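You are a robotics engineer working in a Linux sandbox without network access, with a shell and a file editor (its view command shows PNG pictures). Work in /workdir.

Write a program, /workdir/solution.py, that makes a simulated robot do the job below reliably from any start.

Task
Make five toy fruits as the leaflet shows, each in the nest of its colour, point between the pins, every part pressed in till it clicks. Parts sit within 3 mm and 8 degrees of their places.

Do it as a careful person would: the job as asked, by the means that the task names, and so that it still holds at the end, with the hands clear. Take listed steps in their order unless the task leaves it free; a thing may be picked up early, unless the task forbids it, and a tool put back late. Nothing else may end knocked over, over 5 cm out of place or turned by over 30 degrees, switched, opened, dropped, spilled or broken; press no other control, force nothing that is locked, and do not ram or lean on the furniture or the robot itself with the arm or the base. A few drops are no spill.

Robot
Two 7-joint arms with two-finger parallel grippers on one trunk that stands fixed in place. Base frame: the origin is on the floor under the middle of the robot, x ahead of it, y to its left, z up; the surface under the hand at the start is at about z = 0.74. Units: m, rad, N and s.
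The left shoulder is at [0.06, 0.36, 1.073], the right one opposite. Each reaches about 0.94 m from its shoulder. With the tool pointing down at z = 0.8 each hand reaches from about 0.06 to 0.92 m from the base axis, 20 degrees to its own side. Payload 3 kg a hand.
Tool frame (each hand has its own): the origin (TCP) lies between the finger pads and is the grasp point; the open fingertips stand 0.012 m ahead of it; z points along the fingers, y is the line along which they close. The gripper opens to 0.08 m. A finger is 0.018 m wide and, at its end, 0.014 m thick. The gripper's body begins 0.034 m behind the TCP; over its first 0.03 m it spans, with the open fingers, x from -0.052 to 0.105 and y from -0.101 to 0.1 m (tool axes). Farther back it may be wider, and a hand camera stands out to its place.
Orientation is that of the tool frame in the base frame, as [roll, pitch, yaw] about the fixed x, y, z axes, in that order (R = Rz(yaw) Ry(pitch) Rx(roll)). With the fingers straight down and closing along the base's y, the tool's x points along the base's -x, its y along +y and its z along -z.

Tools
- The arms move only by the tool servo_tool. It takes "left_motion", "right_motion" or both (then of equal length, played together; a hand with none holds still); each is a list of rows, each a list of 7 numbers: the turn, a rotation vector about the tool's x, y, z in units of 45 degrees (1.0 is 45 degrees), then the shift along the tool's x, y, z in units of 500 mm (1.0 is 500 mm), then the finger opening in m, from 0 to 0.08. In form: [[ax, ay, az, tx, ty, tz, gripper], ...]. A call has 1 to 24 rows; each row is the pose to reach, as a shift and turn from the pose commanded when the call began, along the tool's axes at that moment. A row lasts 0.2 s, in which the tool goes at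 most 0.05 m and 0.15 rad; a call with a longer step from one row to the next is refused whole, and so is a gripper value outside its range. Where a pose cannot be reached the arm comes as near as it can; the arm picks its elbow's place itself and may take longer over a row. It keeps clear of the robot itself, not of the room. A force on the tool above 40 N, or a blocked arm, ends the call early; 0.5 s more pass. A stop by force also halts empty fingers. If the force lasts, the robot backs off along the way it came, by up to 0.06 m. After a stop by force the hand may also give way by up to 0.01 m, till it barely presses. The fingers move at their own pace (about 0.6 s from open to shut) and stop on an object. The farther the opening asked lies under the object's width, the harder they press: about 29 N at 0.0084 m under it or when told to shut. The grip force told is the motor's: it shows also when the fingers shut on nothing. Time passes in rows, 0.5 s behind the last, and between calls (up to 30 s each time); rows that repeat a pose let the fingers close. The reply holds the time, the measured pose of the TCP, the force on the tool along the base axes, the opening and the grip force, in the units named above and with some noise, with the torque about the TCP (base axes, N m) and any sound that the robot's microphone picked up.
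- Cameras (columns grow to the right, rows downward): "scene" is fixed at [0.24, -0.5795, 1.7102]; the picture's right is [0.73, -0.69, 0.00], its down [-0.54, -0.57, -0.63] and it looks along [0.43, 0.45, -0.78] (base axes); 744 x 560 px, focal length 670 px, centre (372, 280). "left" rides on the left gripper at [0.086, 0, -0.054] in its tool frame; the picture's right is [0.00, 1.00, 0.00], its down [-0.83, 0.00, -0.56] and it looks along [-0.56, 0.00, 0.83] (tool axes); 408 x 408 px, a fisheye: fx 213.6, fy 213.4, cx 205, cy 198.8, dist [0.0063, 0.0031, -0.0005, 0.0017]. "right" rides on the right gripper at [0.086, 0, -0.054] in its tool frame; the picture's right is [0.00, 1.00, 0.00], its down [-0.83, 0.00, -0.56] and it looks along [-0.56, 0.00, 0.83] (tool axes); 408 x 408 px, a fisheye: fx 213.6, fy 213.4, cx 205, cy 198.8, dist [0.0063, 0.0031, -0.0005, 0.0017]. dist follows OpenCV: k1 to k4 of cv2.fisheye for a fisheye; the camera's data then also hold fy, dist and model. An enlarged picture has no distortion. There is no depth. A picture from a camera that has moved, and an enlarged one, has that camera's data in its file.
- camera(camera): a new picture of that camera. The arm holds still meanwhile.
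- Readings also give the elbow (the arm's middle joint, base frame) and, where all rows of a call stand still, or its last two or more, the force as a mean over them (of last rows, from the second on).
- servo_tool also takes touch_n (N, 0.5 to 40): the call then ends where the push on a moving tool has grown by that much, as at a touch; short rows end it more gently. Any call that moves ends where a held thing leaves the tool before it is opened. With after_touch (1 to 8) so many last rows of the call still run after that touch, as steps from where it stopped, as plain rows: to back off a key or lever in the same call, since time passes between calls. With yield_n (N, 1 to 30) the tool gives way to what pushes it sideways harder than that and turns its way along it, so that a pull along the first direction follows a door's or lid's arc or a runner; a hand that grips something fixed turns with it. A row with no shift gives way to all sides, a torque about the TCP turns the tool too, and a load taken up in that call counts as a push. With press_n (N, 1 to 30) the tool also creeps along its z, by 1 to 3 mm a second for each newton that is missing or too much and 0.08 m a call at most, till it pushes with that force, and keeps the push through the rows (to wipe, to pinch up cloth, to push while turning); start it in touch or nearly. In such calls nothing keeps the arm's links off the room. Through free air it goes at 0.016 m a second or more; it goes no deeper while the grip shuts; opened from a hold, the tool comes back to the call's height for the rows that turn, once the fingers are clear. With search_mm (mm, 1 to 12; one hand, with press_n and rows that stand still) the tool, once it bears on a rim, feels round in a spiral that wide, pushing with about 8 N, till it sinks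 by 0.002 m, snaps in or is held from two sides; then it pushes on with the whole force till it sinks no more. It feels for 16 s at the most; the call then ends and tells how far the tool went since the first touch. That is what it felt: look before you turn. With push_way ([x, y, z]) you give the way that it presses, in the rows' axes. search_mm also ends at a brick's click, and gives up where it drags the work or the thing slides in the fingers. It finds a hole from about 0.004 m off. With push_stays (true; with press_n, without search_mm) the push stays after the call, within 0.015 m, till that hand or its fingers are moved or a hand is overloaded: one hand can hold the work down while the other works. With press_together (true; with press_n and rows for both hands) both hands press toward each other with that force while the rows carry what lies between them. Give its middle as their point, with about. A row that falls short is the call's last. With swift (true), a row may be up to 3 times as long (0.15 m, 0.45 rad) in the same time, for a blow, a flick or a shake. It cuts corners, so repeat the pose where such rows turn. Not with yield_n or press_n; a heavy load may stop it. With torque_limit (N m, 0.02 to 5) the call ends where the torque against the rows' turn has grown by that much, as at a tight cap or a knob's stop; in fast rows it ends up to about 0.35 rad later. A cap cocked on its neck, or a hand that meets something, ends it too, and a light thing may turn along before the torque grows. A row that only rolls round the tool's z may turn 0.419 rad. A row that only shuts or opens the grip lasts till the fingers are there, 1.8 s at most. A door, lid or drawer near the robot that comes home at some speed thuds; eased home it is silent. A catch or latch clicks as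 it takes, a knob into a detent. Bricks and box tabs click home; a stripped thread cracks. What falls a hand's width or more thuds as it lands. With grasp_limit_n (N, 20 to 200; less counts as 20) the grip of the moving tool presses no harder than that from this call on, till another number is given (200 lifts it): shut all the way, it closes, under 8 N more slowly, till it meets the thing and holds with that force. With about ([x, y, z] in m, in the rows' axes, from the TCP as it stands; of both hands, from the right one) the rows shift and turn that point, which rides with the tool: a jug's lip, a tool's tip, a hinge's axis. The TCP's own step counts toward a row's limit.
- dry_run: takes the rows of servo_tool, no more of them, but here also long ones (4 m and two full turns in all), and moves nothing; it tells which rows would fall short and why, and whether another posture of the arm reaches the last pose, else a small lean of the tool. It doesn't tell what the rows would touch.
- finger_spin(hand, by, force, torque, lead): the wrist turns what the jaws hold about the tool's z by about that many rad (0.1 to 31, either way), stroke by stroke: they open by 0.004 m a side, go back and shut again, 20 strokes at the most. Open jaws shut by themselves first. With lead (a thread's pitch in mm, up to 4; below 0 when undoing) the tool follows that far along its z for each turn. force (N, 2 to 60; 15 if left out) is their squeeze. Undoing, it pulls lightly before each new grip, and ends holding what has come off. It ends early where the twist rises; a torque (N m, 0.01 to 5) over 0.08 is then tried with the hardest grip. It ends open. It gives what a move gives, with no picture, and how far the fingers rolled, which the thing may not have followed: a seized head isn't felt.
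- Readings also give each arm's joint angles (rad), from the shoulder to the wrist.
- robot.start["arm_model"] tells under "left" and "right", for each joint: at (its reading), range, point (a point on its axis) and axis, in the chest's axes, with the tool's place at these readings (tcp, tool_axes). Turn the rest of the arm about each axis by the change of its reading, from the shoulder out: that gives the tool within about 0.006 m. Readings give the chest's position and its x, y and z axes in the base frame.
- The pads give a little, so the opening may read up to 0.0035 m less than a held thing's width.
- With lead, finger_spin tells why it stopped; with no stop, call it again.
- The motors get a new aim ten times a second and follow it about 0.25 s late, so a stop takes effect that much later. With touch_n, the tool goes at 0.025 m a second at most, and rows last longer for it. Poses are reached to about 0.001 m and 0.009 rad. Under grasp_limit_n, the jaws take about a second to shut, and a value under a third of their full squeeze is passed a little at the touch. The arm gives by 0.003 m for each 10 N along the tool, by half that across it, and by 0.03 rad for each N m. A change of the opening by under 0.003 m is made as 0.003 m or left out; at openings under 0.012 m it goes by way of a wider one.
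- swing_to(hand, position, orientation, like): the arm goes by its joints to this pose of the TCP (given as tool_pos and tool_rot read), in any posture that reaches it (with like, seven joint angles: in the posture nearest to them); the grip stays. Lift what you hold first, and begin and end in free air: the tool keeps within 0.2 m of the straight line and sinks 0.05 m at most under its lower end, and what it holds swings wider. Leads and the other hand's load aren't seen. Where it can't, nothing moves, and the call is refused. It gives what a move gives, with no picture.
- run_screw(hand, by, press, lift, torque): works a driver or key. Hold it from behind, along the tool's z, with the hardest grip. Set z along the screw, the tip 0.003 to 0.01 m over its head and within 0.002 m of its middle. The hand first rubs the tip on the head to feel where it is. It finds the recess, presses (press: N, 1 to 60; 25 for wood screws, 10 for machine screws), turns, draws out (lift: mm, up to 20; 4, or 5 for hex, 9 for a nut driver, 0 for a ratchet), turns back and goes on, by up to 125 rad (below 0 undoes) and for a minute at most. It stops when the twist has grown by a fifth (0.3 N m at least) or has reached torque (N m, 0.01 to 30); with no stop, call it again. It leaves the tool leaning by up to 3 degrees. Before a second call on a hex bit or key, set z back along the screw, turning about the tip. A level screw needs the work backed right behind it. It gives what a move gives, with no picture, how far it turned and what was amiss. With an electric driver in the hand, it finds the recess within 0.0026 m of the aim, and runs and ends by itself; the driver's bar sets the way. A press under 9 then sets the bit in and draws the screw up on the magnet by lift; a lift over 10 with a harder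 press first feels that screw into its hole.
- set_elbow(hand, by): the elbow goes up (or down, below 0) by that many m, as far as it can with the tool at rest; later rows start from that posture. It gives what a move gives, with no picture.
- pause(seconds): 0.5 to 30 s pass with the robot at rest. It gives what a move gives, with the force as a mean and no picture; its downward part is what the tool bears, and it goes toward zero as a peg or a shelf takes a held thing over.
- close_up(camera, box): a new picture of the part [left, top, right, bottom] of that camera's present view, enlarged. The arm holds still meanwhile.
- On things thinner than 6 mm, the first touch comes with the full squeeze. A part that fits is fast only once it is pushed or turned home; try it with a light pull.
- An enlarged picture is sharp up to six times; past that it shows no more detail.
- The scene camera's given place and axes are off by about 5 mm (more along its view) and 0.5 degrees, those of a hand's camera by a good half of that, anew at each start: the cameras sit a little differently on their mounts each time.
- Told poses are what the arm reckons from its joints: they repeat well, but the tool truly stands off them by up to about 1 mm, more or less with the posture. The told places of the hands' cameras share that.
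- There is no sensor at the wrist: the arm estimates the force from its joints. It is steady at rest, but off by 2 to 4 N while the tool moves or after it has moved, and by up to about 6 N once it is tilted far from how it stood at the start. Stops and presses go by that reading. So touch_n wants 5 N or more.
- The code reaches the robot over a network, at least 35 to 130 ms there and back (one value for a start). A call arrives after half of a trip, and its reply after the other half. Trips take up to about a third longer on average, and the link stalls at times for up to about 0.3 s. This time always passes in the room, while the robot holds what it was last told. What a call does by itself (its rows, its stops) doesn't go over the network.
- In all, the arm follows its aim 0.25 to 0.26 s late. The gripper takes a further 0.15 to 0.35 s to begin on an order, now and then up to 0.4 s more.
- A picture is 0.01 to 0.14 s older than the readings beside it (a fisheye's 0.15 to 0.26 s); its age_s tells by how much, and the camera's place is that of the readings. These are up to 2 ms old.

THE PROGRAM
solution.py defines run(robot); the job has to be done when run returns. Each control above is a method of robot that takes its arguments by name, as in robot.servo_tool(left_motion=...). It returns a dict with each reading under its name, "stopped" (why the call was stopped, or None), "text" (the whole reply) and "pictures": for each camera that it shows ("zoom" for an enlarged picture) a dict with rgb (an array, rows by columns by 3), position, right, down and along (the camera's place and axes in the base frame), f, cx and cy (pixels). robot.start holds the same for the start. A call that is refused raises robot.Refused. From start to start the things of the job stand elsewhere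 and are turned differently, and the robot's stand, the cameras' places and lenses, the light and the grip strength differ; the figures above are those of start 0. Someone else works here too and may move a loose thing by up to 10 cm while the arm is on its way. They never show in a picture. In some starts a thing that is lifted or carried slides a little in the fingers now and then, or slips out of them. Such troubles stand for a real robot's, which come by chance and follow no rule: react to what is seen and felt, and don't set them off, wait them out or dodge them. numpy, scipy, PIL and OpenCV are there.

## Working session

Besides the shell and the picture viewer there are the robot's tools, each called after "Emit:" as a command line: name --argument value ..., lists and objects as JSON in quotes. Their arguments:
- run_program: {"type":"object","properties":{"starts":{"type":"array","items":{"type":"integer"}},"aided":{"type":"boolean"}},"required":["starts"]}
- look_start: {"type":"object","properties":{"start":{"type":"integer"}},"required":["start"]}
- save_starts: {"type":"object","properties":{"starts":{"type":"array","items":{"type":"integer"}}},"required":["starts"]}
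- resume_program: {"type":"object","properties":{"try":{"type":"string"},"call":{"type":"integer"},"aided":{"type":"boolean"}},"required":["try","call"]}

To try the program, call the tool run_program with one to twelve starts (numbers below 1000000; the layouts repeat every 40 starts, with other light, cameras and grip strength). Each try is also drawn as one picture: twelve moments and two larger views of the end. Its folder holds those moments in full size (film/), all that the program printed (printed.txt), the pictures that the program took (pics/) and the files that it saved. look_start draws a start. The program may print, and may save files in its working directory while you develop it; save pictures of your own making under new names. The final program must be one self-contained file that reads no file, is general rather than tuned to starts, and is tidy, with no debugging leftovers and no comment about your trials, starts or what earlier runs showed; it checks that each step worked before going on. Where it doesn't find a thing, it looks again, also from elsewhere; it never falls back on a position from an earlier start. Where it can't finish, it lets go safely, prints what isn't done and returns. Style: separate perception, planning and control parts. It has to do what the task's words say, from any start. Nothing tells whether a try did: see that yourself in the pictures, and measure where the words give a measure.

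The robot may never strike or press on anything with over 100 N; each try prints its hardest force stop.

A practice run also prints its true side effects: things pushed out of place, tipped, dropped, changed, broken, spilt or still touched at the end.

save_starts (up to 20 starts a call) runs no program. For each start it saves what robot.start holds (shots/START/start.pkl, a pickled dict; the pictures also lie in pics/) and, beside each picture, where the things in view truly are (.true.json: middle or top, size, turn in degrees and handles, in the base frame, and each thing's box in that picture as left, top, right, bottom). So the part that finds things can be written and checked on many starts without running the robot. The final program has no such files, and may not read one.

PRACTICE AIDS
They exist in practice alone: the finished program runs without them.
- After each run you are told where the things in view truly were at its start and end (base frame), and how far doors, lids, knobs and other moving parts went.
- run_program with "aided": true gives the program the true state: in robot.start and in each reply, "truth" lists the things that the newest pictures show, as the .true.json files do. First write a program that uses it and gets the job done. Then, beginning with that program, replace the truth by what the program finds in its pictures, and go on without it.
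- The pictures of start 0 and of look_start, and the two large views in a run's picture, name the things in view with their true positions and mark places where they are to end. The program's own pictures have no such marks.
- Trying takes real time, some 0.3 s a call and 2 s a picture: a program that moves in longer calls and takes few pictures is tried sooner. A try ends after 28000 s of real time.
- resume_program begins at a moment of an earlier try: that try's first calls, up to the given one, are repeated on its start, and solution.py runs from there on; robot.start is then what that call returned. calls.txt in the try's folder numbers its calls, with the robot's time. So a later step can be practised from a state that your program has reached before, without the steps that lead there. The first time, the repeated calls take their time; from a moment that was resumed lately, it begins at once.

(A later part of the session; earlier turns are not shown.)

```bash
cd /workdir; cat src/p0*.py src/p1*.py
```

```text
"""Assemble five toy fruits (back shell, leaf sprig, face shell) in the nests of a jig.

Perception fits shape models to the pictures of the hand cameras, planning chooses arms and
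grasps, and control moves the hands. The job at the end of the file puts them together: a
part counts as fitted once it has been seen on its seat and heard to click.

Poses are 4 x 4 matrices in the base frame; lengths are in m, angles in degrees.
"""
import contextlib
import copy
import itertools
from collections import Counter
from dataclasses import dataclass, field

import cv2
import numpy as np
from scipy.ndimage import gaussian_filter1d
from scipy.optimize import linear_sum_assignment
from scipy.signal import lfilter
from scipy.spatial import cKDTree
from scipy.spatial.transform import Rotation

MM = 0.001


# ---------------------------------------------------------------------------------------
# Geometry
# ---------------------------------------------------------------------------------------

def rigid(position=(0, 0, 0), rotation=np.eye(3)):
    pose = np.eye(4)
    pose[:3, :3], pose[:3, 3] = rotation, position
    return pose


def shift(x=0.0, y=0.0, z=0.0):
    return rigid((x, y, z))


def turn(axis, degrees):
    return rigid(rotation=Rotation.from_euler(axis, degrees, degrees=True).as_matrix())


def twist(six):
    """The pose for a shift in mm followed by a rotation vector in degrees."""
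    return rigid(six[:3] * MM, cv2.Rodrigues(np.radians(six[3:]))[0])


def inverse(pose):
    return rigid(-pose[:3, 3] @ pose[:3, :3], pose[:3, :3].T)


def transform(pose, points):
    return points @ pose[:3, :3].T + pose[:3, 3]


def rotation_vector(pose):
    return Rotation.from_matrix(pose[:3, :3]).as_rotvec(degrees=True)


def distance(a, b):
    return np.linalg.norm(a[:3, 3] - b[:3, 3])


def angle(a, b):
    return np.linalg.norm(rotation_vector(inverse(a) @ b))


def heading(pose):
    return np.degrees(np.arctan2(pose[1, 0], pose[0, 0]))


def lean(pose):
    """How far the pose's z axis is off the upward vertical."""
    return np.degrees(np.arccos(np.clip(pose[2, 2], -1, 1)))


def tool_lean(tool):
    return 180 - lean(tool)


def lies_level(tool):
    return tool_lean(tool) > 65


def unit(vectors):
    return vectors / (np.linalg.norm(vectors, axis=-1, keepdims=True) + 1e-12)


def grid(*axes):
    return np.stack(np.meshgrid(*axes, indexing="ij"), -1).reshape(-1, len(axes))


# ---------------------------------------------------------------------------------------
# Shapes of the parts, the jig and the hand
#
# A part's frame has x toward the fruit's point and z up as the part lies in the finished
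# fruit. A shell's origin is the middle of its round rim; a sprig's lies between its stems.
# ---------------------------------------------------------------------------------------

SHELL_RADIUS = 17.1 * MM
TABLE_Z = 0.74
LABEL_Z = TABLE_Z + 12 * MM
PART_Z = TABLE_Z + 20 * MM
WORK_X, WORK_Y = (0.3, 1.0), (-0.7, 0.5)
LEAFLET_SIZE, LEAFLET_LEAN = (0.42, 0.3), 28.5
NEST_PITCH = 62 * MM
NEST_FROM_LABEL = shift(44.5 * MM, 0, 18 * MM)
SEAT_ON_BACK = {"sprig": shift(-20 * MM, 0, 1 * MM), "face": shift(0, 0, 1.3 * MM)}

HAND_DOWN = turn("y", 180)
CAMERA_MOUNT = shift(0.086, 0, -0.054) @ turn("y", -34.2) @ turn("z", 90)
FINGERTIP, PAD_MIDDLE = 12 * MM, 3 * MM


def shell_points(hollow_up):
    """Surface points of a half shell: a sphere drawn out to a point, with two notches."""
    def profile(azimuth):
        cone = np.arccos(17 / 23.8)
        flank = 17 / np.cos(np.clip(cone - np.abs(azimuth), 0, None))
        return np.minimum(flank, 23.2)

    along, around = grid(np.radians(np.arange(0, 180.1, 0.75)),
                         np.radians(np.arange(0, 180.1, 1.0))).T
    rim = np.c_[np.cos(along), np.sin(along)] * profile(along)[:, None]
    points = np.c_[rim[:, 0], rim[:, 1] * np.cos(around), rim[:, 1] * np.sin(around)]
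    edge = points[points[:, 2] < 1e-6]
    rings = [edge * (1 - inset / 17) for inset in np.linspace(0, 2, 7)]
    if hollow_up:
        points[:, 2] = np.minimum(points[:, 2], 15.7)
        rings += [edge * (1 - inset / 17) - [0, 0, lip]
                  for inset, lip in grid([0.8, 1.4, 2.0], [0.4, 0.8])]
    else:
        groove = 0.64 * np.exp(-(points[:, 1] / 1.9) ** 2) * np.clip(points[:, 2] / 5, 0, 1)
        points *= (1 - groove / 17)[:, None]
    points = np.vstack([points] + rings)

    sin, cos = np.sin(np.radians(24)), np.cos(np.radians(24))
    across = np.abs(points[:, 1]) * cos + points[:, 0] * sin
    depth = np.maximum(points[:, 2], 0) + 1e-3
    widen = np.maximum(3.4 / np.hypot(across, depth) - 1, 0) * (points[:, 0] < 0)
    points += widen[:, None] * np.c_[across * sin, across * cos * np.sign(points[:, 1]),
                                     depth * (points[:, 2] >= 0)]
    return points * [1, 1, -1 if hollow_up else 1] * SHELL_RADIUS / 17


def sprig_points():
    """Surface points of a sprig: a U-shaped stalk with a leaf at each end."""
    knots = np.array([[9.43, 0, 3.3], [9.09, 3.03, 3.22], [6.98, 5.59, 2.71], [1.79, 7.88, 2.01]])
    x, y, radius = (np.interp(np.linspace(0, 3, 60), range(4), k) for k in knots.T)
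    tangent = unit(gaussian_filter1d(np.c_[x, y], 5, axis=0, order=1, mode="nearest"))
    tangent[0] = 0, 1
    ring = np.linspace(0, 2 * np.pi, 100, endpoint=False)[:, None]
    stalk = np.stack([x + radius * tangent[:, 1] * np.cos(ring),
                      y - radius * tangent[:, 0] * np.cos(ring), radius * np.sin(ring)], -1)

    t = np.linspace(0, 1, 90)
    width = np.interp(t, np.linspace(0, 1, 8), [1.89, 3.8, 5.07, 5.46, 4.9, 3.57, 1.9, 0.15])
    root, tip = np.r_[knots[3, :2], 0], np.array([-14.33, 19.82, -0.29])
    side = unit(np.cross(tip - root, [0, 0, 1]))
    leaf = root + t[:, None] * (tip - root) + (width * np.cos(ring))[..., None] * side
    leaf[..., 2] += 5.4 * t * (1 - t) + 1.46 * np.sqrt(width / 5) * np.sin(ring)
    half = np.vstack([stalk.reshape(-1, 3), leaf.reshape(-1, 3)])
    return np.vstack([half, half * [1, -1, 1]]) * MM


def finger_clouds(opening):
    """Corner points of each finger in the tool's frame, with a margin."""
    tip = grid([-0.010, 0.010], [-0.002, 0.015], [-0.007, 0.013])
    root = grid([-0.013, 0.013], [0.015, 0.03], [-0.034])
    corners = np.vstack([tip, root]) + [0, opening / 2, 0]
    return [corners, corners * [1, -1, 1]]


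def thin_out(points, spacing):
    """One point for each cell of a grid: the one that lies farthest out."""
    points = points[np.argsort(-np.linalg.norm(points, axis=1))]
    return points[np.unique(np.round(points / spacing), axis=0, return_index=True)[1]]
```

```bash
cd /workdir; cat src/p2*.py
```

```text
# ---------------------------------------------------------------------------------------
# Perception
# ---------------------------------------------------------------------------------------

# Hue, its half range and the least saturation of each colour, after white balance.
COLOURS = {"red": (1.5, 12, 0.44), "orange": (23.5, 8.5, 0.45), "yellow": (51.5, 10.5, 0.45),
           "green": (82, 17, 0.36), "leaf": (130, 25, 0.28), "purple": (271, 24, 0.3)}
FRUIT_COLOURS = [colour for colour in COLOURS if colour != "leaf"]
POOR_FIT, FAIR_FIT, GOOD_FIT = 0.3, 0.62, 0.78


def ramp(values, middle, width):
    return np.clip(0.5 + (values - middle) / width, 0, 1).astype(np.float32)


def sample(image, pixels):
    pixels = pixels.astype(np.float32)
    return cv2.remap(image, pixels[..., 0], pixels[..., 1], cv2.INTER_LINEAR)


def white_balance(rgb):
    """The tint of the palest things in a picture."""
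    pixels = cv2.blur(rgb, (3, 3)).reshape(-1, 3).astype(np.float32)
    paleness = pixels.min(1)
    low, high = np.percentile(paleness, [88, 98])
    white = pixels[(paleness >= low) & (paleness <= high)].mean(0)
    return white / white.mean()


class View:
    """An enlarged picture with the pose of the camera that took it."""

    def __init__(self, picture, pose, white):
        self.pose = pose
        self.focal = picture["f"]
        self.centre = np.array([picture["cx"], picture["cy"]]) - 0.5
        self.image = cv2.GaussianBlur(picture["rgb"].astype(np.float32), (0, 0), 0.7) / white
        self.size = np.array(self.image.shape[1::-1])
        self.hsv = cv2.cvtColor(cv2.GaussianBlur(self.image, (0, 0), 0.8) + 2, cv2.COLOR_RGB2HSV)
        self.blind = np.zeros(self.image.shape[:2], np.uint8)

    def without(self, clouds):
        """The same view, blind to what lies before or behind the hulls of some point clouds."""
        view = copy.copy(self)
        view.blind = self.blind.copy()
        for cloud in clouds:
            pixels = self.project(cloud[self.depth(cloud) > 0.02])
            if len(pixels):
                cv2.fillConvexPoly(view.blind, cv2.convexHull(np.rint(pixels).astype(np.int32)), 1)
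        return view

    def project(self, points):
        local = transform(inverse(self.pose), points)
        return local[..., :2] / np.maximum(local[..., 2:], MM) * self.focal + self.centre

    def ray(self, pixel):
        """Direction through a pixel, of unit depth."""
        return self.pose[:3, :3] @ np.r_[(pixel - self.centre) / self.focal, 1]

    def depth(self, point):
        return (point - self.pose[:3, 3]) @ self.pose[:3, 2]

    def scale(self, point):
        """Pixels per m at a point."""
        return self.focal / max(self.depth(point), 0.01)

    def shows(self, pixels, margin=6):
        column, row = np.moveaxis(np.clip(pixels, 0, self.size - 1).astype(int), -1, 0)
        inside = np.all((pixels > margin) & (pixels < self.size - margin), axis=-1)
        return inside & (self.blind[row, column] == 0)

    def likeness(self, colour):
        """How much each pixel is of a named colour, of any colour, or dark: 0 to 1."""
        hue, saturation, value = np.moveaxis(self.hsv, -1, 0)
        if colour == "dark":
            return ramp(-np.log(value + 10), -4.4, 1.3)
        if colour == "any":
            return ramp(saturation, 0.28, 0.25)
        middle, half_range, least = COLOURS[colour]
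        off = np.abs((hue - middle + 180) % 360 - 180)
        return ramp(-off, -half_range, 6) * ramp(saturation, least, 0.3)


class Wire:
    """Straight edges, given in mm, with the thing to the left of each as it is seen."""

    def __init__(self, edges):
        start, end = np.moveaxis(np.array(edges, float) * MM, 1, 0)
        self.points = np.vstack([start + t * (end - start) for t in np.linspace(0.1, 0.9, 9)])
        self.tangents = np.tile(unit(end - start), (9, 1))

    def outline(self, view, pose):
        ahead, here = (view.project(transform(pose, self.points + step * self.tangents))
                       for step in (0.1 * MM, 0))
        return self.points, unit(ahead - here) @ [[0, 1], [-1, 0]]


class Solid:
    """A dense cloud of surface points whose silhouette is matched with pictures."""

    def __init__(self, points):
        self.points = thin_out(points, 0.2 * MM)
        self.coarse = thin_out(points, 0.8 * MM)
        self.sparse = thin_out(points, 3.5 * MM)

    def outline(self, view, pose):
        """The points that lie on the silhouette, and its outward normals there."""
        pixels = view.project(transform(pose, self.points))
        cell = 0.35 * MM * view.scale(pose[:3, 3])
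        corner = pixels.min(0) - 4 * cell
        cells = np.clip(np.rint((pixels - corner) / cell), 0, 600).astype(int)
        mask = fill(cells, cells.max(0) + 5)
        contour = max(cv2.findContours(mask, cv2.RETR_EXTERNAL, cv2.CHAIN_APPROX_NONE)[0], key=len)
        contour = contour[:, 0].astype(float)
        tangents = gaussian_filter1d(contour, 2.0, axis=0, order=1, mode="wrap")[::2]
        normals = unit(tangents) @ [[0, 1], [-1, 0]]
        inner = cv2.erode(mask, np.ones((5, 5), np.uint8))
        outer = np.flatnonzero(inner[cells[:, 1], cells[:, 0]] == 0)
        nearest = cKDTree(pixels[outer]).query(corner + (contour[::2] + 2.5 * normals) * cell)[1]
        return self.points[outer[nearest]], normals


def fill(cells, size):
    """A mask of the given size that covers the cells and the gaps between them."""
    cells = cells[np.all((cells >= 0) & (cells < size), axis=1)]
    mask = np.zeros(size[::-1], np.uint8)
    mask[cells[:, 1], cells[:, 0]] = 1
    return cv2.morphologyEx(mask, cv2.MORPH_CLOSE, np.ones((3, 3), np.uint8))


SHAPES = {"back": Solid(shell_points(True)), "face": Solid(shell_points(False)),
          "sprig": Solid(sprig_points())}


def find_edges(view, likeness, pixels, normals, span):
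    """Distance along each normal to the edge where the colour ends, and whether one is there."""
    steps = np.arange(-span - 16, span + 6.01, 0.5)
    lines = pixels[:, None] + normals[:, None] * steps[:, None]
    contrast = np.linalg.norm(gaussian_filter1d(sample(view.image, lines), 1.5, 1, 1), axis=2)
    colour = sample(likeness, lines)
    fading = np.maximum(-gaussian_filter1d(colour, 5, 1, 1), 0)
    # Sheen makes the colour fade a little before the true edge.
    faded = lfilter([0.07], [1, -0.93], fading) * (1 - gaussian_filter1d(colour, 3, 1))
    fading = np.maximum(fading, faded)
    peak = (contrast * fading)[:, 32:-12].argmax(1) + 32
    rows = np.arange(len(pixels))
    around = np.arange(-1, 2)
    for _ in range(4):
        climb = contrast[rows[:, None], peak[:, None] + around].argmax(1) - 1
        peak = peak + climb
    before, top, after = contrast[rows[:, None], peak[:, None] + around].T
    fine = np.clip(0.5 * (before - after) / np.minimum(before - 2 * top + after, -1e-6), -0.5, 0.5)
    return steps[peak] + 0.5 * fine, fading[rows, peak] > 0.004


@dataclass
class Fit:
    pose: np.ndarray
    quality: float      # share of the model's outline that lies on an edge of the picture


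def fit_outline(views, shape, colour, guess, spread, search=2.5, visible=None):
    """Refine a pose until the shape's outline lies on the edges of the colour.

    spread says how far the pose may stray from the guess (mm and degrees, along the guess's
    own axes), search how far off the edges may lie at first (mm). visible picks the model
    points that nothing hides.
    """
    likenesses = [view.likeness(colour) for view in views]
    change, stiffness = np.zeros(6), (0.3 / np.array(spread)) ** 2
    for reach in (search, search, search / 2, search / 2, 0.8, 0.5, 0.5):
        pose, matches, expected = guess @ twist(change), [], 0
        for view, likeness in zip(views, likenesses):
            points, normals = shape.outline(view, pose)
            pixels = view.project(transform(pose, points))
            per_mm = view.scale(transform(pose, points.mean(0))) * MM
            offsets, found = find_edges(view, likeness, pixels, normals, max(2.5, reach * per_mm))
            seen = view.shows(pixels) & (True if visible is None else visible(points))
            found &= seen
            expected += seen.sum()
            edges = pixels + normals * offsets[:, None]
            matches.append((view, points[found], normals[found] / max(per_mm, 4), edges[found]))

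        def misfit(six):
            moved = guess @ twist(six)
            return np.concatenate([((view.project(transform(moved, points)) - edges) * normals).sum(1)
                                   for view, points, normals, edges in matches])

        misfits = misfit(change)
        slopes = np.stack([misfit(change + step) - misfits for step in 0.01 * np.eye(6)], 1) / 0.01
        step = np.zeros(6)
        for width in np.geomspace(reach, max(0.12, reach / 5), 12):
            weighted = slopes.T / (1 + ((misfits + slopes @ step) / width) ** 2)
            step = -np.linalg.solve(weighted @ slopes + np.diag(stiffness),
                                    weighted @ misfits + stiffness * change)
        change = change + step
    return Fit(guess @ twist(change), np.sum(np.abs(misfit(change)) < 0.25) / max(expected, 40))


def best_cover(likeness, cell, view, shape, guess, within):
    """Slide a shape across a coarse picture; return how well it covers the colour at best, and where."""
    origin = view.project(guess[:3, 3])
    pixels = view.project(transform(guess, shape.coarse))
    inside = fill(np.rint((pixels - origin) / cell).astype(int) + 35, np.array([71, 71]))
    band = cv2.dilate(inside, np.ones((7, 7), np.uint8)) - inside
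    inside = cv2.erode(inside, cv2.getStructuringElement(cv2.MORPH_CROSS, (3, 3)))
    kernel = inside / max(inside.sum(), 1) - 0.6 * band / max(band.sum(), 1)
    reach = int(within / MM)
    window = cv2.getRectSubPix(likeness, (71 + 2 * reach,) * 2, tuple((origin + 0.5) / cell + 0.5))
    _, score, _, place = cv2.minMaxLoc(cv2.matchTemplate(window, kernel.astype(np.float32), cv2.TM_CCORR))
    return score, origin + (np.array(place) - reach) * cell


def rough_poses(views, shape, colour, guesses, within, count):
    """Move each guess to where it covers the colour best in all views; return the best few."""
    coarse = []
    for view in views:
        cell = MM * view.scale(guesses[0][:3, 3])
        likeness = np.where(view.blind, np.float32(0.5), view.likeness(colour))
        likeness = cv2.resize(likeness, None, fx=1 / cell, fy=1 / cell, interpolation=cv2.INTER_AREA)
        coarse.append((np.pad(likeness, 1), cell, view))
    ranked = []
    for guess in guesses:
        scores, pixels = zip(*(best_cover(*picture, shape, guess, within) for picture in coarse))
        place = crossing(views, pixels, guess[:3, 3])
        ranked.append((np.mean(scores), rigid(place, guess[:3, :3])))
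    chosen = []
    for score, pose in sorted(ranked, key=lambda entry: -entry[0]):
        if score > 0.3 and len(chosen) < count and all(angle(pose, c) > 18 for c in chosen):
            chosen.append(pose)
    return chosen


def crossing(views, pixels, near):
    """Where the rays through a pixel of each view meet; on a single ray, the point nearest to near."""
    matrix, vector = 0.01 * np.eye(3), 0.01 * near
    for view, pixel in zip(views, pixels):
        ray = unit(view.ray(pixel))
        across = np.eye(3) - np.outer(ray, ray)
        matrix, vector = matrix + across, vector + across @ view.pose[:3, 3]
    return np.linalg.solve(matrix, vector)


def find_part(views, kind, colour, guesses, within, spread=(8, 8, 8, 6, 6, 15), count=3):
    """The best fit of a part near any of the guesses; its quality is 0 if nothing is there."""
    best = Fit(guesses[0], 0.0)
    for _ in range(2):
        for pose in rough_poses(views, SHAPES[kind], colour, guesses, within, count):
            fit = fit_outline(views, SHAPES[kind], colour, pose, np.array(spread))
            best = max(best, fit, key=lambda f: f.quality)
        if not 0.3 < best.quality < 0.85:
            break
        guesses = [rigid(best.pose[:3, 3], guess[:3, :3]) for guess in guesses]
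    return best


def find_level(views, kind, colour, spot):
    """The best fit of a part that lies level and the right way up near a spot."""
    return find_part(views, kind, colour, [rigid(spot) @ turn("z", yaw) for yaw in range(0, 360, 10)], 0.025)


def find_tumbled(views, kind, colour, spot):
    """The best fit of a part that may lie in any way near a spot."""
    heights = np.linspace(-1, 1, 50)
    guesses = [rigid(spot) @ turn("z", 137.5 * index) @ turn("y", np.degrees(np.arccos(height)))
               @ turn("z", yaw) for index, height in enumerate(heights) for yaw in range(0, 360, 24)]
    rough = rough_poses(views, SHAPES[kind], colour, guesses, 0.025, 10)
    if not rough:
        return Fit(rigid(spot), 0.0)
    guesses = [pose @ twist(np.r_[0, 0, 0, nudge]) for pose in rough for nudge in grid(*[[0, -10, 10]] * 3)]
    return find_part(views, kind, colour, guesses, 0.006, (8, 8, 8, 15, 15, 15), 6)


def find_held(view, kind, colour, guess):
    """The fit of a part in the fingers, taken as not having turned unless that fits clearly worse."""
    steady = find_part([view], kind, colour, [guess], 0.004, (1, 0.5, 1, 0.1, 0.1, 0.1))
    turned = find_part([view], kind, colour, around(guess, [-12, 0, 12], [-12, 0, 12]), 0.006,
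                       (1, 0.5, 1, 5, 8, 8))
    return turned if turned.quality > steady.quality + 0.07 else steady


def fit_nested_back(view, colour, guess):
    """The fit of a back shell that sits in its nest, above which only its rim shows."""
    return fit_outline([view], SHAPES["back"], colour, guess, np.array([2, 2, 0.5, 0.3, 0.3, 3]),
                       visible=lambda points: points[:, 2] > -4 * MM)


def align_groove(view, pose):
    """A face shell's pose, turned about its z axis until its groove lies on the one in the picture."""
    along, across = np.radians(np.mgrid[-62:30:2, -13:13.1:0.5])
    band = np.stack([np.sin(along) * np.cos(across), np.sin(across), np.cos(along) * np.cos(across)], -1)
    shade = np.log(view.hsv[..., 2] + 10)

    def sharpness(turned):
        profiles = sample(shade, view.project(transform(turned, SHELL_RADIUS * band)))
        slopes = gaussian_filter1d(profiles, 4, axis=1, order=1)[:, 6:-6]
        return np.linalg.norm(unit(slopes - slopes.mean(1, keepdims=True)).mean(0))

    return max((pose @ turn("z", yaw) for yaw in np.arange(-30, 30.1, 0.5)), key=sharpness)


def looks_hollow(view, pose):
    """Whether a shell turns its inside, with the rib and posts, toward the camera."""
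    per_mm = MM * view.scale(pose[:3, 3])
    steps = np.arange(-10, 10.1, 0.5)
    pixels = view.project(pose[:3, 3]) + grid(steps, steps).reshape(len(steps), -1, 2) * per_mm
    shade = np.log(cv2.GaussianBlur(view.hsv[..., 2], (0, 0), 0.3 * per_mm) + 10)
    return np.mean(np.hypot(*np.gradient(sample(shade, pixels)))) > 0.034


def around(pose, pitches, yaws):
    """A pose and its neighbours, turned about its own y and z axes."""
    return [pose] + [pose @ turn("y", pitch) @ turn("z", yaw) for pitch in pitches for yaw in yaws]


def on_table(point):
    return (WORK_X[0] < point[0] < WORK_X[1] and WORK_Y[0] < point[1] < WORK_Y[1]
            and TABLE_Z - 0.01 < point[2] < TABLE_Z + 0.06)


def coloured_spots(view, colour):
    """Places just above the table where a picture shows a good patch of a colour."""
    per_m = view.focal * -view.ray(view.size / 2)[2] / (view.pose[2, 3] - PART_Z)
    mask = ((view.likeness(colour) > 0.6) & (view.blind == 0)).astype(np.uint8)
    mask = cv2.morphologyEx(mask, cv2.MORPH_OPEN, np.ones((3, 3), np.uint8))
    merged = cv2.dilate(mask, np.ones((int(10 * MM * per_m),) * 2, np.uint8))
    count, labels = cv2.connectedComponents(merged)
    spots = []
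    for label in range(1, count):
        pixels = np.argwhere((labels == label) & (mask > 0))[:, ::-1]
        ray = view.ray(pixels.mean(0))
        if len(pixels) > (8 * MM * per_m) ** 2 and ray[2] < -0.3:
            spots.append(view.pose[:3, 3] + ray * (PART_Z - view.pose[2, 3]) / ray[2])
    return spots


def identify(view, colour, spot):
    """Kind and fit of a part near a spot, taking it to lie level."""
    kind = "sprig" if colour == "leaf" else "back" if looks_hollow(view, rigid(spot)) else "face"
    return kind, find_level([view], kind, colour, spot)


def calibrate_mount(views, opening):
    """The camera's true pose on the hand, from pictures of both pads given in the tool's frame."""
    edges = np.array([[(6.65, 2, 11.72), (6.65, 7.5, 11.72)], [(9.15, 9.3, 10), (9.15, 9.3, -4)],
                      [(8, 7.92, -5.75), (-8, 7.92, -5.75)], [(-8.44, 6.5, -5.33), (-8.44, 1.5, -5.33)]])
    edges[..., 1] += opening / 2 / MM
    edges = np.vstack([edges[:, ::-1], edges * [1, -1, 1]]) * MM
    pads = Wire(transform(inverse(CAMERA_MOUNT), edges) / MM)
    fit = Fit(CAMERA_MOUNT, 0.0)
    for search in (8, 2):
        fit = fit_outline(views, pads, "dark", fit.pose, np.array([9, 9, 9, 0.4, 0.4, 0.4]), search)
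    return Fit(CAMERA_MOUNT @ inverse(fit.pose) @ CAMERA_MOUNT, fit.quality)


LABEL_OFFSETS = [(2 - index) * NEST_PITCH for index in range(5)]
LABEL_CORNERS = np.array([(-4.5, -20, 0), (-4.5, 20, 0), (4.5, 20, 0), (4.5, -20, 0)])
LABELS = Wire([(LABEL_CORNERS[[k, k - 1]] + [0, offset / MM, 0])
               for offset in LABEL_OFFSETS for k in range(4)])


def rough_jig(views):
    """Pose of the middle label: where five coloured bars stand in a row on a grey plate."""
    cell = 2 * MM
    xs, ys = np.arange(*WORK_X, cell), np.arange(*WORK_Y, cell)
    plane = grid(xs, ys, [LABEL_Z]).reshape(len(xs), len(ys), 3)
    total, weight = np.zeros((2, len(xs), len(ys)), np.float32)
    for view in views:
        pixels = view.project(plane)
        total += sample(view.likeness("any"), pixels) * view.shows(pixels)
        weight += view.shows(pixels)
    coloured = total / np.maximum(weight, 1)
    offsets = grid(np.arange(-40, 41), np.arange(-80, 81), [0]).reshape(81, 161, 3) * cell
    best = (-1, None)
    for yaw in range(-21, 22, 3):
        x, y, _ = np.moveaxis(transform(turn("z", -yaw), offsets), -1, 0)
        from_label = np.abs(y[..., None] - LABEL_OFFSETS).min(-1)
        bars = (np.abs(x) < 4 * MM) & (from_label < 19 * MM)
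        plate = (np.abs(x - 10 * MM) < 14 * MM) & (from_label < 31 * MM) & ~bars
        score = cv2.filter2D(coloured, -1, (bars / bars.sum() - plate / plate.sum()).astype(np.float32))
        place = plane[np.unravel_index(score.argmax(), score.shape)]
        best = max(best, (score.max(), rigid(place) @ turn("z", yaw)), key=lambda entry: entry[0])
    return best[1]


def fit_jig(view, guess, search):
    return fit_outline([view], LABELS, "any", guess, np.array([5, 5, 2, 0.05, 0.05, search / 3]), search)


def label_colours(view, jig):
    """The colour of each label, from left to right."""
    bar = grid(np.linspace(-2, 2, 3), np.linspace(-15, 15, 7), [0])[None] * MM
    return [max(FRUIT_COLOURS, key=lambda colour: sample(
        view.likeness(colour), view.project(transform(jig @ shift(y=offset), bar))).mean())
        for offset in LABEL_OFFSETS]


def find_leaflet(views):
    """Pose of the middle of the leaflet's foot: the leaning plane on which two pictures agree."""
    cell = 5 * MM
    heights, ys = np.arange(0.02, 0.2, cell), np.arange(-0.65, 0.5, cell)
    sheet = grid(heights, ys, [0]).reshape(len(heights), len(ys), 3)[..., ::-1]
    shades = [np.log(cv2.GaussianBlur(view.image.mean(-1), (0, 0), 1.5) + 10) for view in views]
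    width = int(LEAFLET_SIZE[0] / cell)
    best = (-1, None)
    for foot, yaw in grid(np.arange(0.6, 1.15, cell), np.arange(-24, 25, 2)):
        pose = shift(foot, 0, TABLE_Z) @ turn("z", yaw)
        points = transform(pose @ turn("y", LEAFLET_LEAN), sheet)
        slopes = []
        for view, shade in zip(views, shades):
            pixels = view.project(points)
            slope = np.gradient(sample(shade, pixels), axis=1) * view.shows(pixels)
            slopes.append(slope / np.sqrt(cv2.blur(slope ** 2, (5, 5)) + 1e-4))
        agreement = np.convolve((slopes[0] * slopes[1]).mean(0), np.ones(width) / width, "same")
        best = max(best, (agreement.max(), pose @ shift(y=ys[agreement.argmax()])),
                   key=lambda entry: entry[0])
    return Fit(best[1], best[0])
```

```bash
cd /workdir; cat src/p4*.py
```

```text
# ---------------------------------------------------------------------------------------
# Control
# ---------------------------------------------------------------------------------------

EMPTY_GRIP = 1.5 * MM
# Postures with the elbow up and so away from the walls: the tool pointing down, or level and inward.
POSTURE_DOWN, POSTURE_LEVEL = [0, 0, 0, 2, 0, 1, 0], [0, 0.3, 0, 2.3, 1.7, 1.5, -0.8]


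class Trouble(Exception):
    """A step did not work out; the job looks again and tries anew."""


class OutOfReach(Trouble):
    """An arm could not get to a pose from its present posture."""


class Link:
    """Calls to the robot, with its latest readings and a count of the joints that were heard to close."""

    def __init__(self, robot):
        self.robot = robot
        self.readings = robot.start
        self.clicks = 0

    def call(self, name, **arguments):
        try:
            reply = getattr(self.robot, name)(**arguments)
        except self.robot.Refused as refusal:
            raise OutOfReach(f"{name} was refused: {refusal}") from refusal
        if "left_tool_pos" in reply:
            self.readings = reply
        sounds = " ".join(line for line in reply["text"].splitlines() if line.startswith("heard"))
        self.clicks += sounds.count("snap") + sounds.count("click") - sounds.count("pop")
        return reply


class Hand:
    """One gripper with its camera."""

    def __init__(self, link, side):
        self.link, self.side = link, side
        self.arm = Arm(link.robot.start, side)
        self.jaws = float(np.clip(self.opening, 0, 0.08))
        self.mount = CAMERA_MOUNT
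        self.white = np.ones(3, np.float32)
        self.load = None                # the part that it holds
        self.grasp = None               # how that part was taken
        self.grip = None                # its pose in the tool's frame

    @property
    def pose(self):
        readings = self.link.readings
        return rigid(readings[self.side + "_tool_pos"],
                     Rotation.from_euler("xyz", readings[self.side + "_tool_rot"]).as_matrix())

    @property
    def opening(self):
        return self.link.readings[self.side + "_opening"]

    @property
    def twisted(self):
        """Whether the elbow has wandered aside or the wrist has turned over, which costs it its range."""
        _, _, upper_arm, _, forearm, _, _ = self.link.readings[self.side + "_joint angles"]
        return abs(upper_arm) > 0.9 or (abs(forearm) > 2 and not lies_level(self.pose))

    def swing(self, goal=None):
        """Draw back into free air and go from there by the joints, to arrive with the elbow up at a
        pose or somewhat above it. Without a goal the tool stays in that place."""
        x, y, z = self.pose[:3, 3]
        if z < 0.95:
            for place in (x, y, z + 0.05), (min(x, 0.55), y, 0.97):
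                self.follow(self.arm.between(self.pose, rigid(place, self.pose[:3, :3])))
        goal = self.pose if goal is None else goal
        for lift in (0, 0.06, 0.12):
            with contextlib.suppress(OutOfReach):
                self.link.call("swing_to", hand=self.side, position=(shift(z=lift) @ goal)[:3, 3].tolist(),
                               orientation=Rotation.from_matrix(goal[:3, :3]).as_euler("xyz").tolist(),
                               like=POSTURE_LEVEL if lies_level(goal) else POSTURE_DOWN)
                return
        raise Trouble(f"the {self.side} arm found no way to swing")

    def play(self, steps, **options):
        """Play rows given as poses in the tool's present frame; return why they stopped, if so."""
        rows = [[*map(float, np.r_[rotation_vector(step) / 45, step[:3, 3] / 0.5]), self.jaws]
                for step in steps]
        stopped = self.link.call("servo_tool", **{self.side + "_motion": rows}, **options)["stopped"]
        if self.load is not None and self.opening < EMPTY_GRIP:
            raise Trouble(f"the {self.load} slipped out of the fingers")
        return stopped

    def follow(self, poses):
        poses = poses + poses[-1:] * 2
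        for first in range(0, len(poses), 16):
            here = inverse(self.pose)
            stopped = self.play([here @ pose for pose in poses[first:first + 16]])
            if stopped:
                raise Trouble(f"the {self.side} arm {stopped}")

    def move(self, *corners, exact=False):
        """Go by straight lines; an exact move then takes out what the arm fell short by."""
        legs = zip((self.pose,) + corners, corners)
        self.follow([pose for start, end in legs for pose in self.arm.between(start, end)])
        goal = corners[-1]
        for _ in range(2):
            if distance(self.pose, goal) > (0.35 * MM if exact else 5 * MM):
                self.follow(self.arm.between(self.pose, goal))
        if distance(self.pose, goal) > (2.5 * MM if exact else 20 * MM) or angle(self.pose, goal) > 5:
            raise OutOfReach(f"the {self.side} arm fell short")

    def feel_toward(self, goal, force=7):
        """Go ever more slowly toward a pose until it is reached; return whether the hand touched."""
        step = inverse(self.pose) @ goal
        way = np.r_[step[:3, 3] / MM, rotation_vector(step)]
        shares = 1 - np.linspace(1, 0, 21)[1:] ** 2.2
        return bool(self.play([twist(share * way) for share in shares], touch_n=force))

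    def rise(self, height):
        self.move(shift(z=height) @ self.pose)

    def back_off(self, length):
        """Draw back along the fingers; return whether something held on to the hand."""
        return self.feel_toward(self.pose @ shift(z=-length), force=15)

    def set_jaws(self, opening):
        if opening != self.jaws:
            self.jaws = float(min(opening, 0.08))
            self.play([np.eye(4)] * 3)

    def take(self, part, pose, grasp):
        """Shut the fingers on a part that lies at pose."""
        grip, width = inverse(self.pose) @ pose, grasp.hold.width
        self.set_jaws(0.0)
        if not -6 * MM < self.opening - width < 3 * MM:
            self.set_jaws(width + 7 * MM)
            raise Trouble(f"the fingers missed the {part}")
        self.load, self.grasp, self.grip = part, grasp, grip

    def feels_something(self):
        """Shut the fingers; return whether anything is between them."""
        self.set_jaws(0.0)
        return self.opening >= EMPTY_GRIP

    def release(self, gap=7 * MM):
        """Open the fingers a little; return the part that they held."""
        part, self.load = self.load, None
        self.set_jaws(self.opening + gap)
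        return part

    def push_down(self, forces):
        """Push straight down with one force after the other until something clicks."""
        clicks = self.link.clicks
        for force in forces:
            if self.link.clicks <= clicks:
                down = [float(-component) for component in self.pose[2, :3]]
                self.play([np.eye(4)] * 10, press_n=force, push_way=down)

    def look(self, point, radius):
        """An enlarged picture of what lies within a radius of a point."""
        camera = self.pose @ self.mount
        lens = self.link.robot.start["pictures"][self.side]
        size = np.array(lens["rgb"].shape[1::-1])
        local = transform(inverse(camera), point)
        off_axis = np.arctan2(np.hypot(*local[:2]), local[2])
        middle = unit(local[:2]) * off_axis * lens["f"] + [lens["cx"], lens["cy"]]
        half = np.clip(np.arctan(radius / np.linalg.norm(local)) * lens["f"], 30, 140)
        middle = np.clip(middle, half, size - half)
        box = [int(round(value)) for value in (*(middle - half), *(middle + half))]
        picture = self.link.call("close_up", camera=self.side, box=box)["pictures"]["zoom"]
        fingers = [transform(self.pose, cloud) for cloud in finger_clouds(self.opening)]
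        return View(picture, camera, self.white).without(fingers)

    def calibrate(self):
        """Learn the camera's tint and, from the pads that it sees, its true place on the hand."""
        picture = self.link.call("camera", camera=self.side)["pictures"][self.side]
        self.white = white_balance(picture["rgb"][40:230, 60:350])
        views = [self.look(transform(self.pose, np.array([0, side * (self.opening / 2 + 0.005), 0.003])),
                           0.02) for side in (-1, 1)]
        for view in views:
            view.pose, view.blind = CAMERA_MOUNT, 0 * view.blind
        fit = calibrate_mount(views, self.opening)
        if fit.quality > 0.6:
            self.mount = fit.pose
        return fit.quality > 0.6
```

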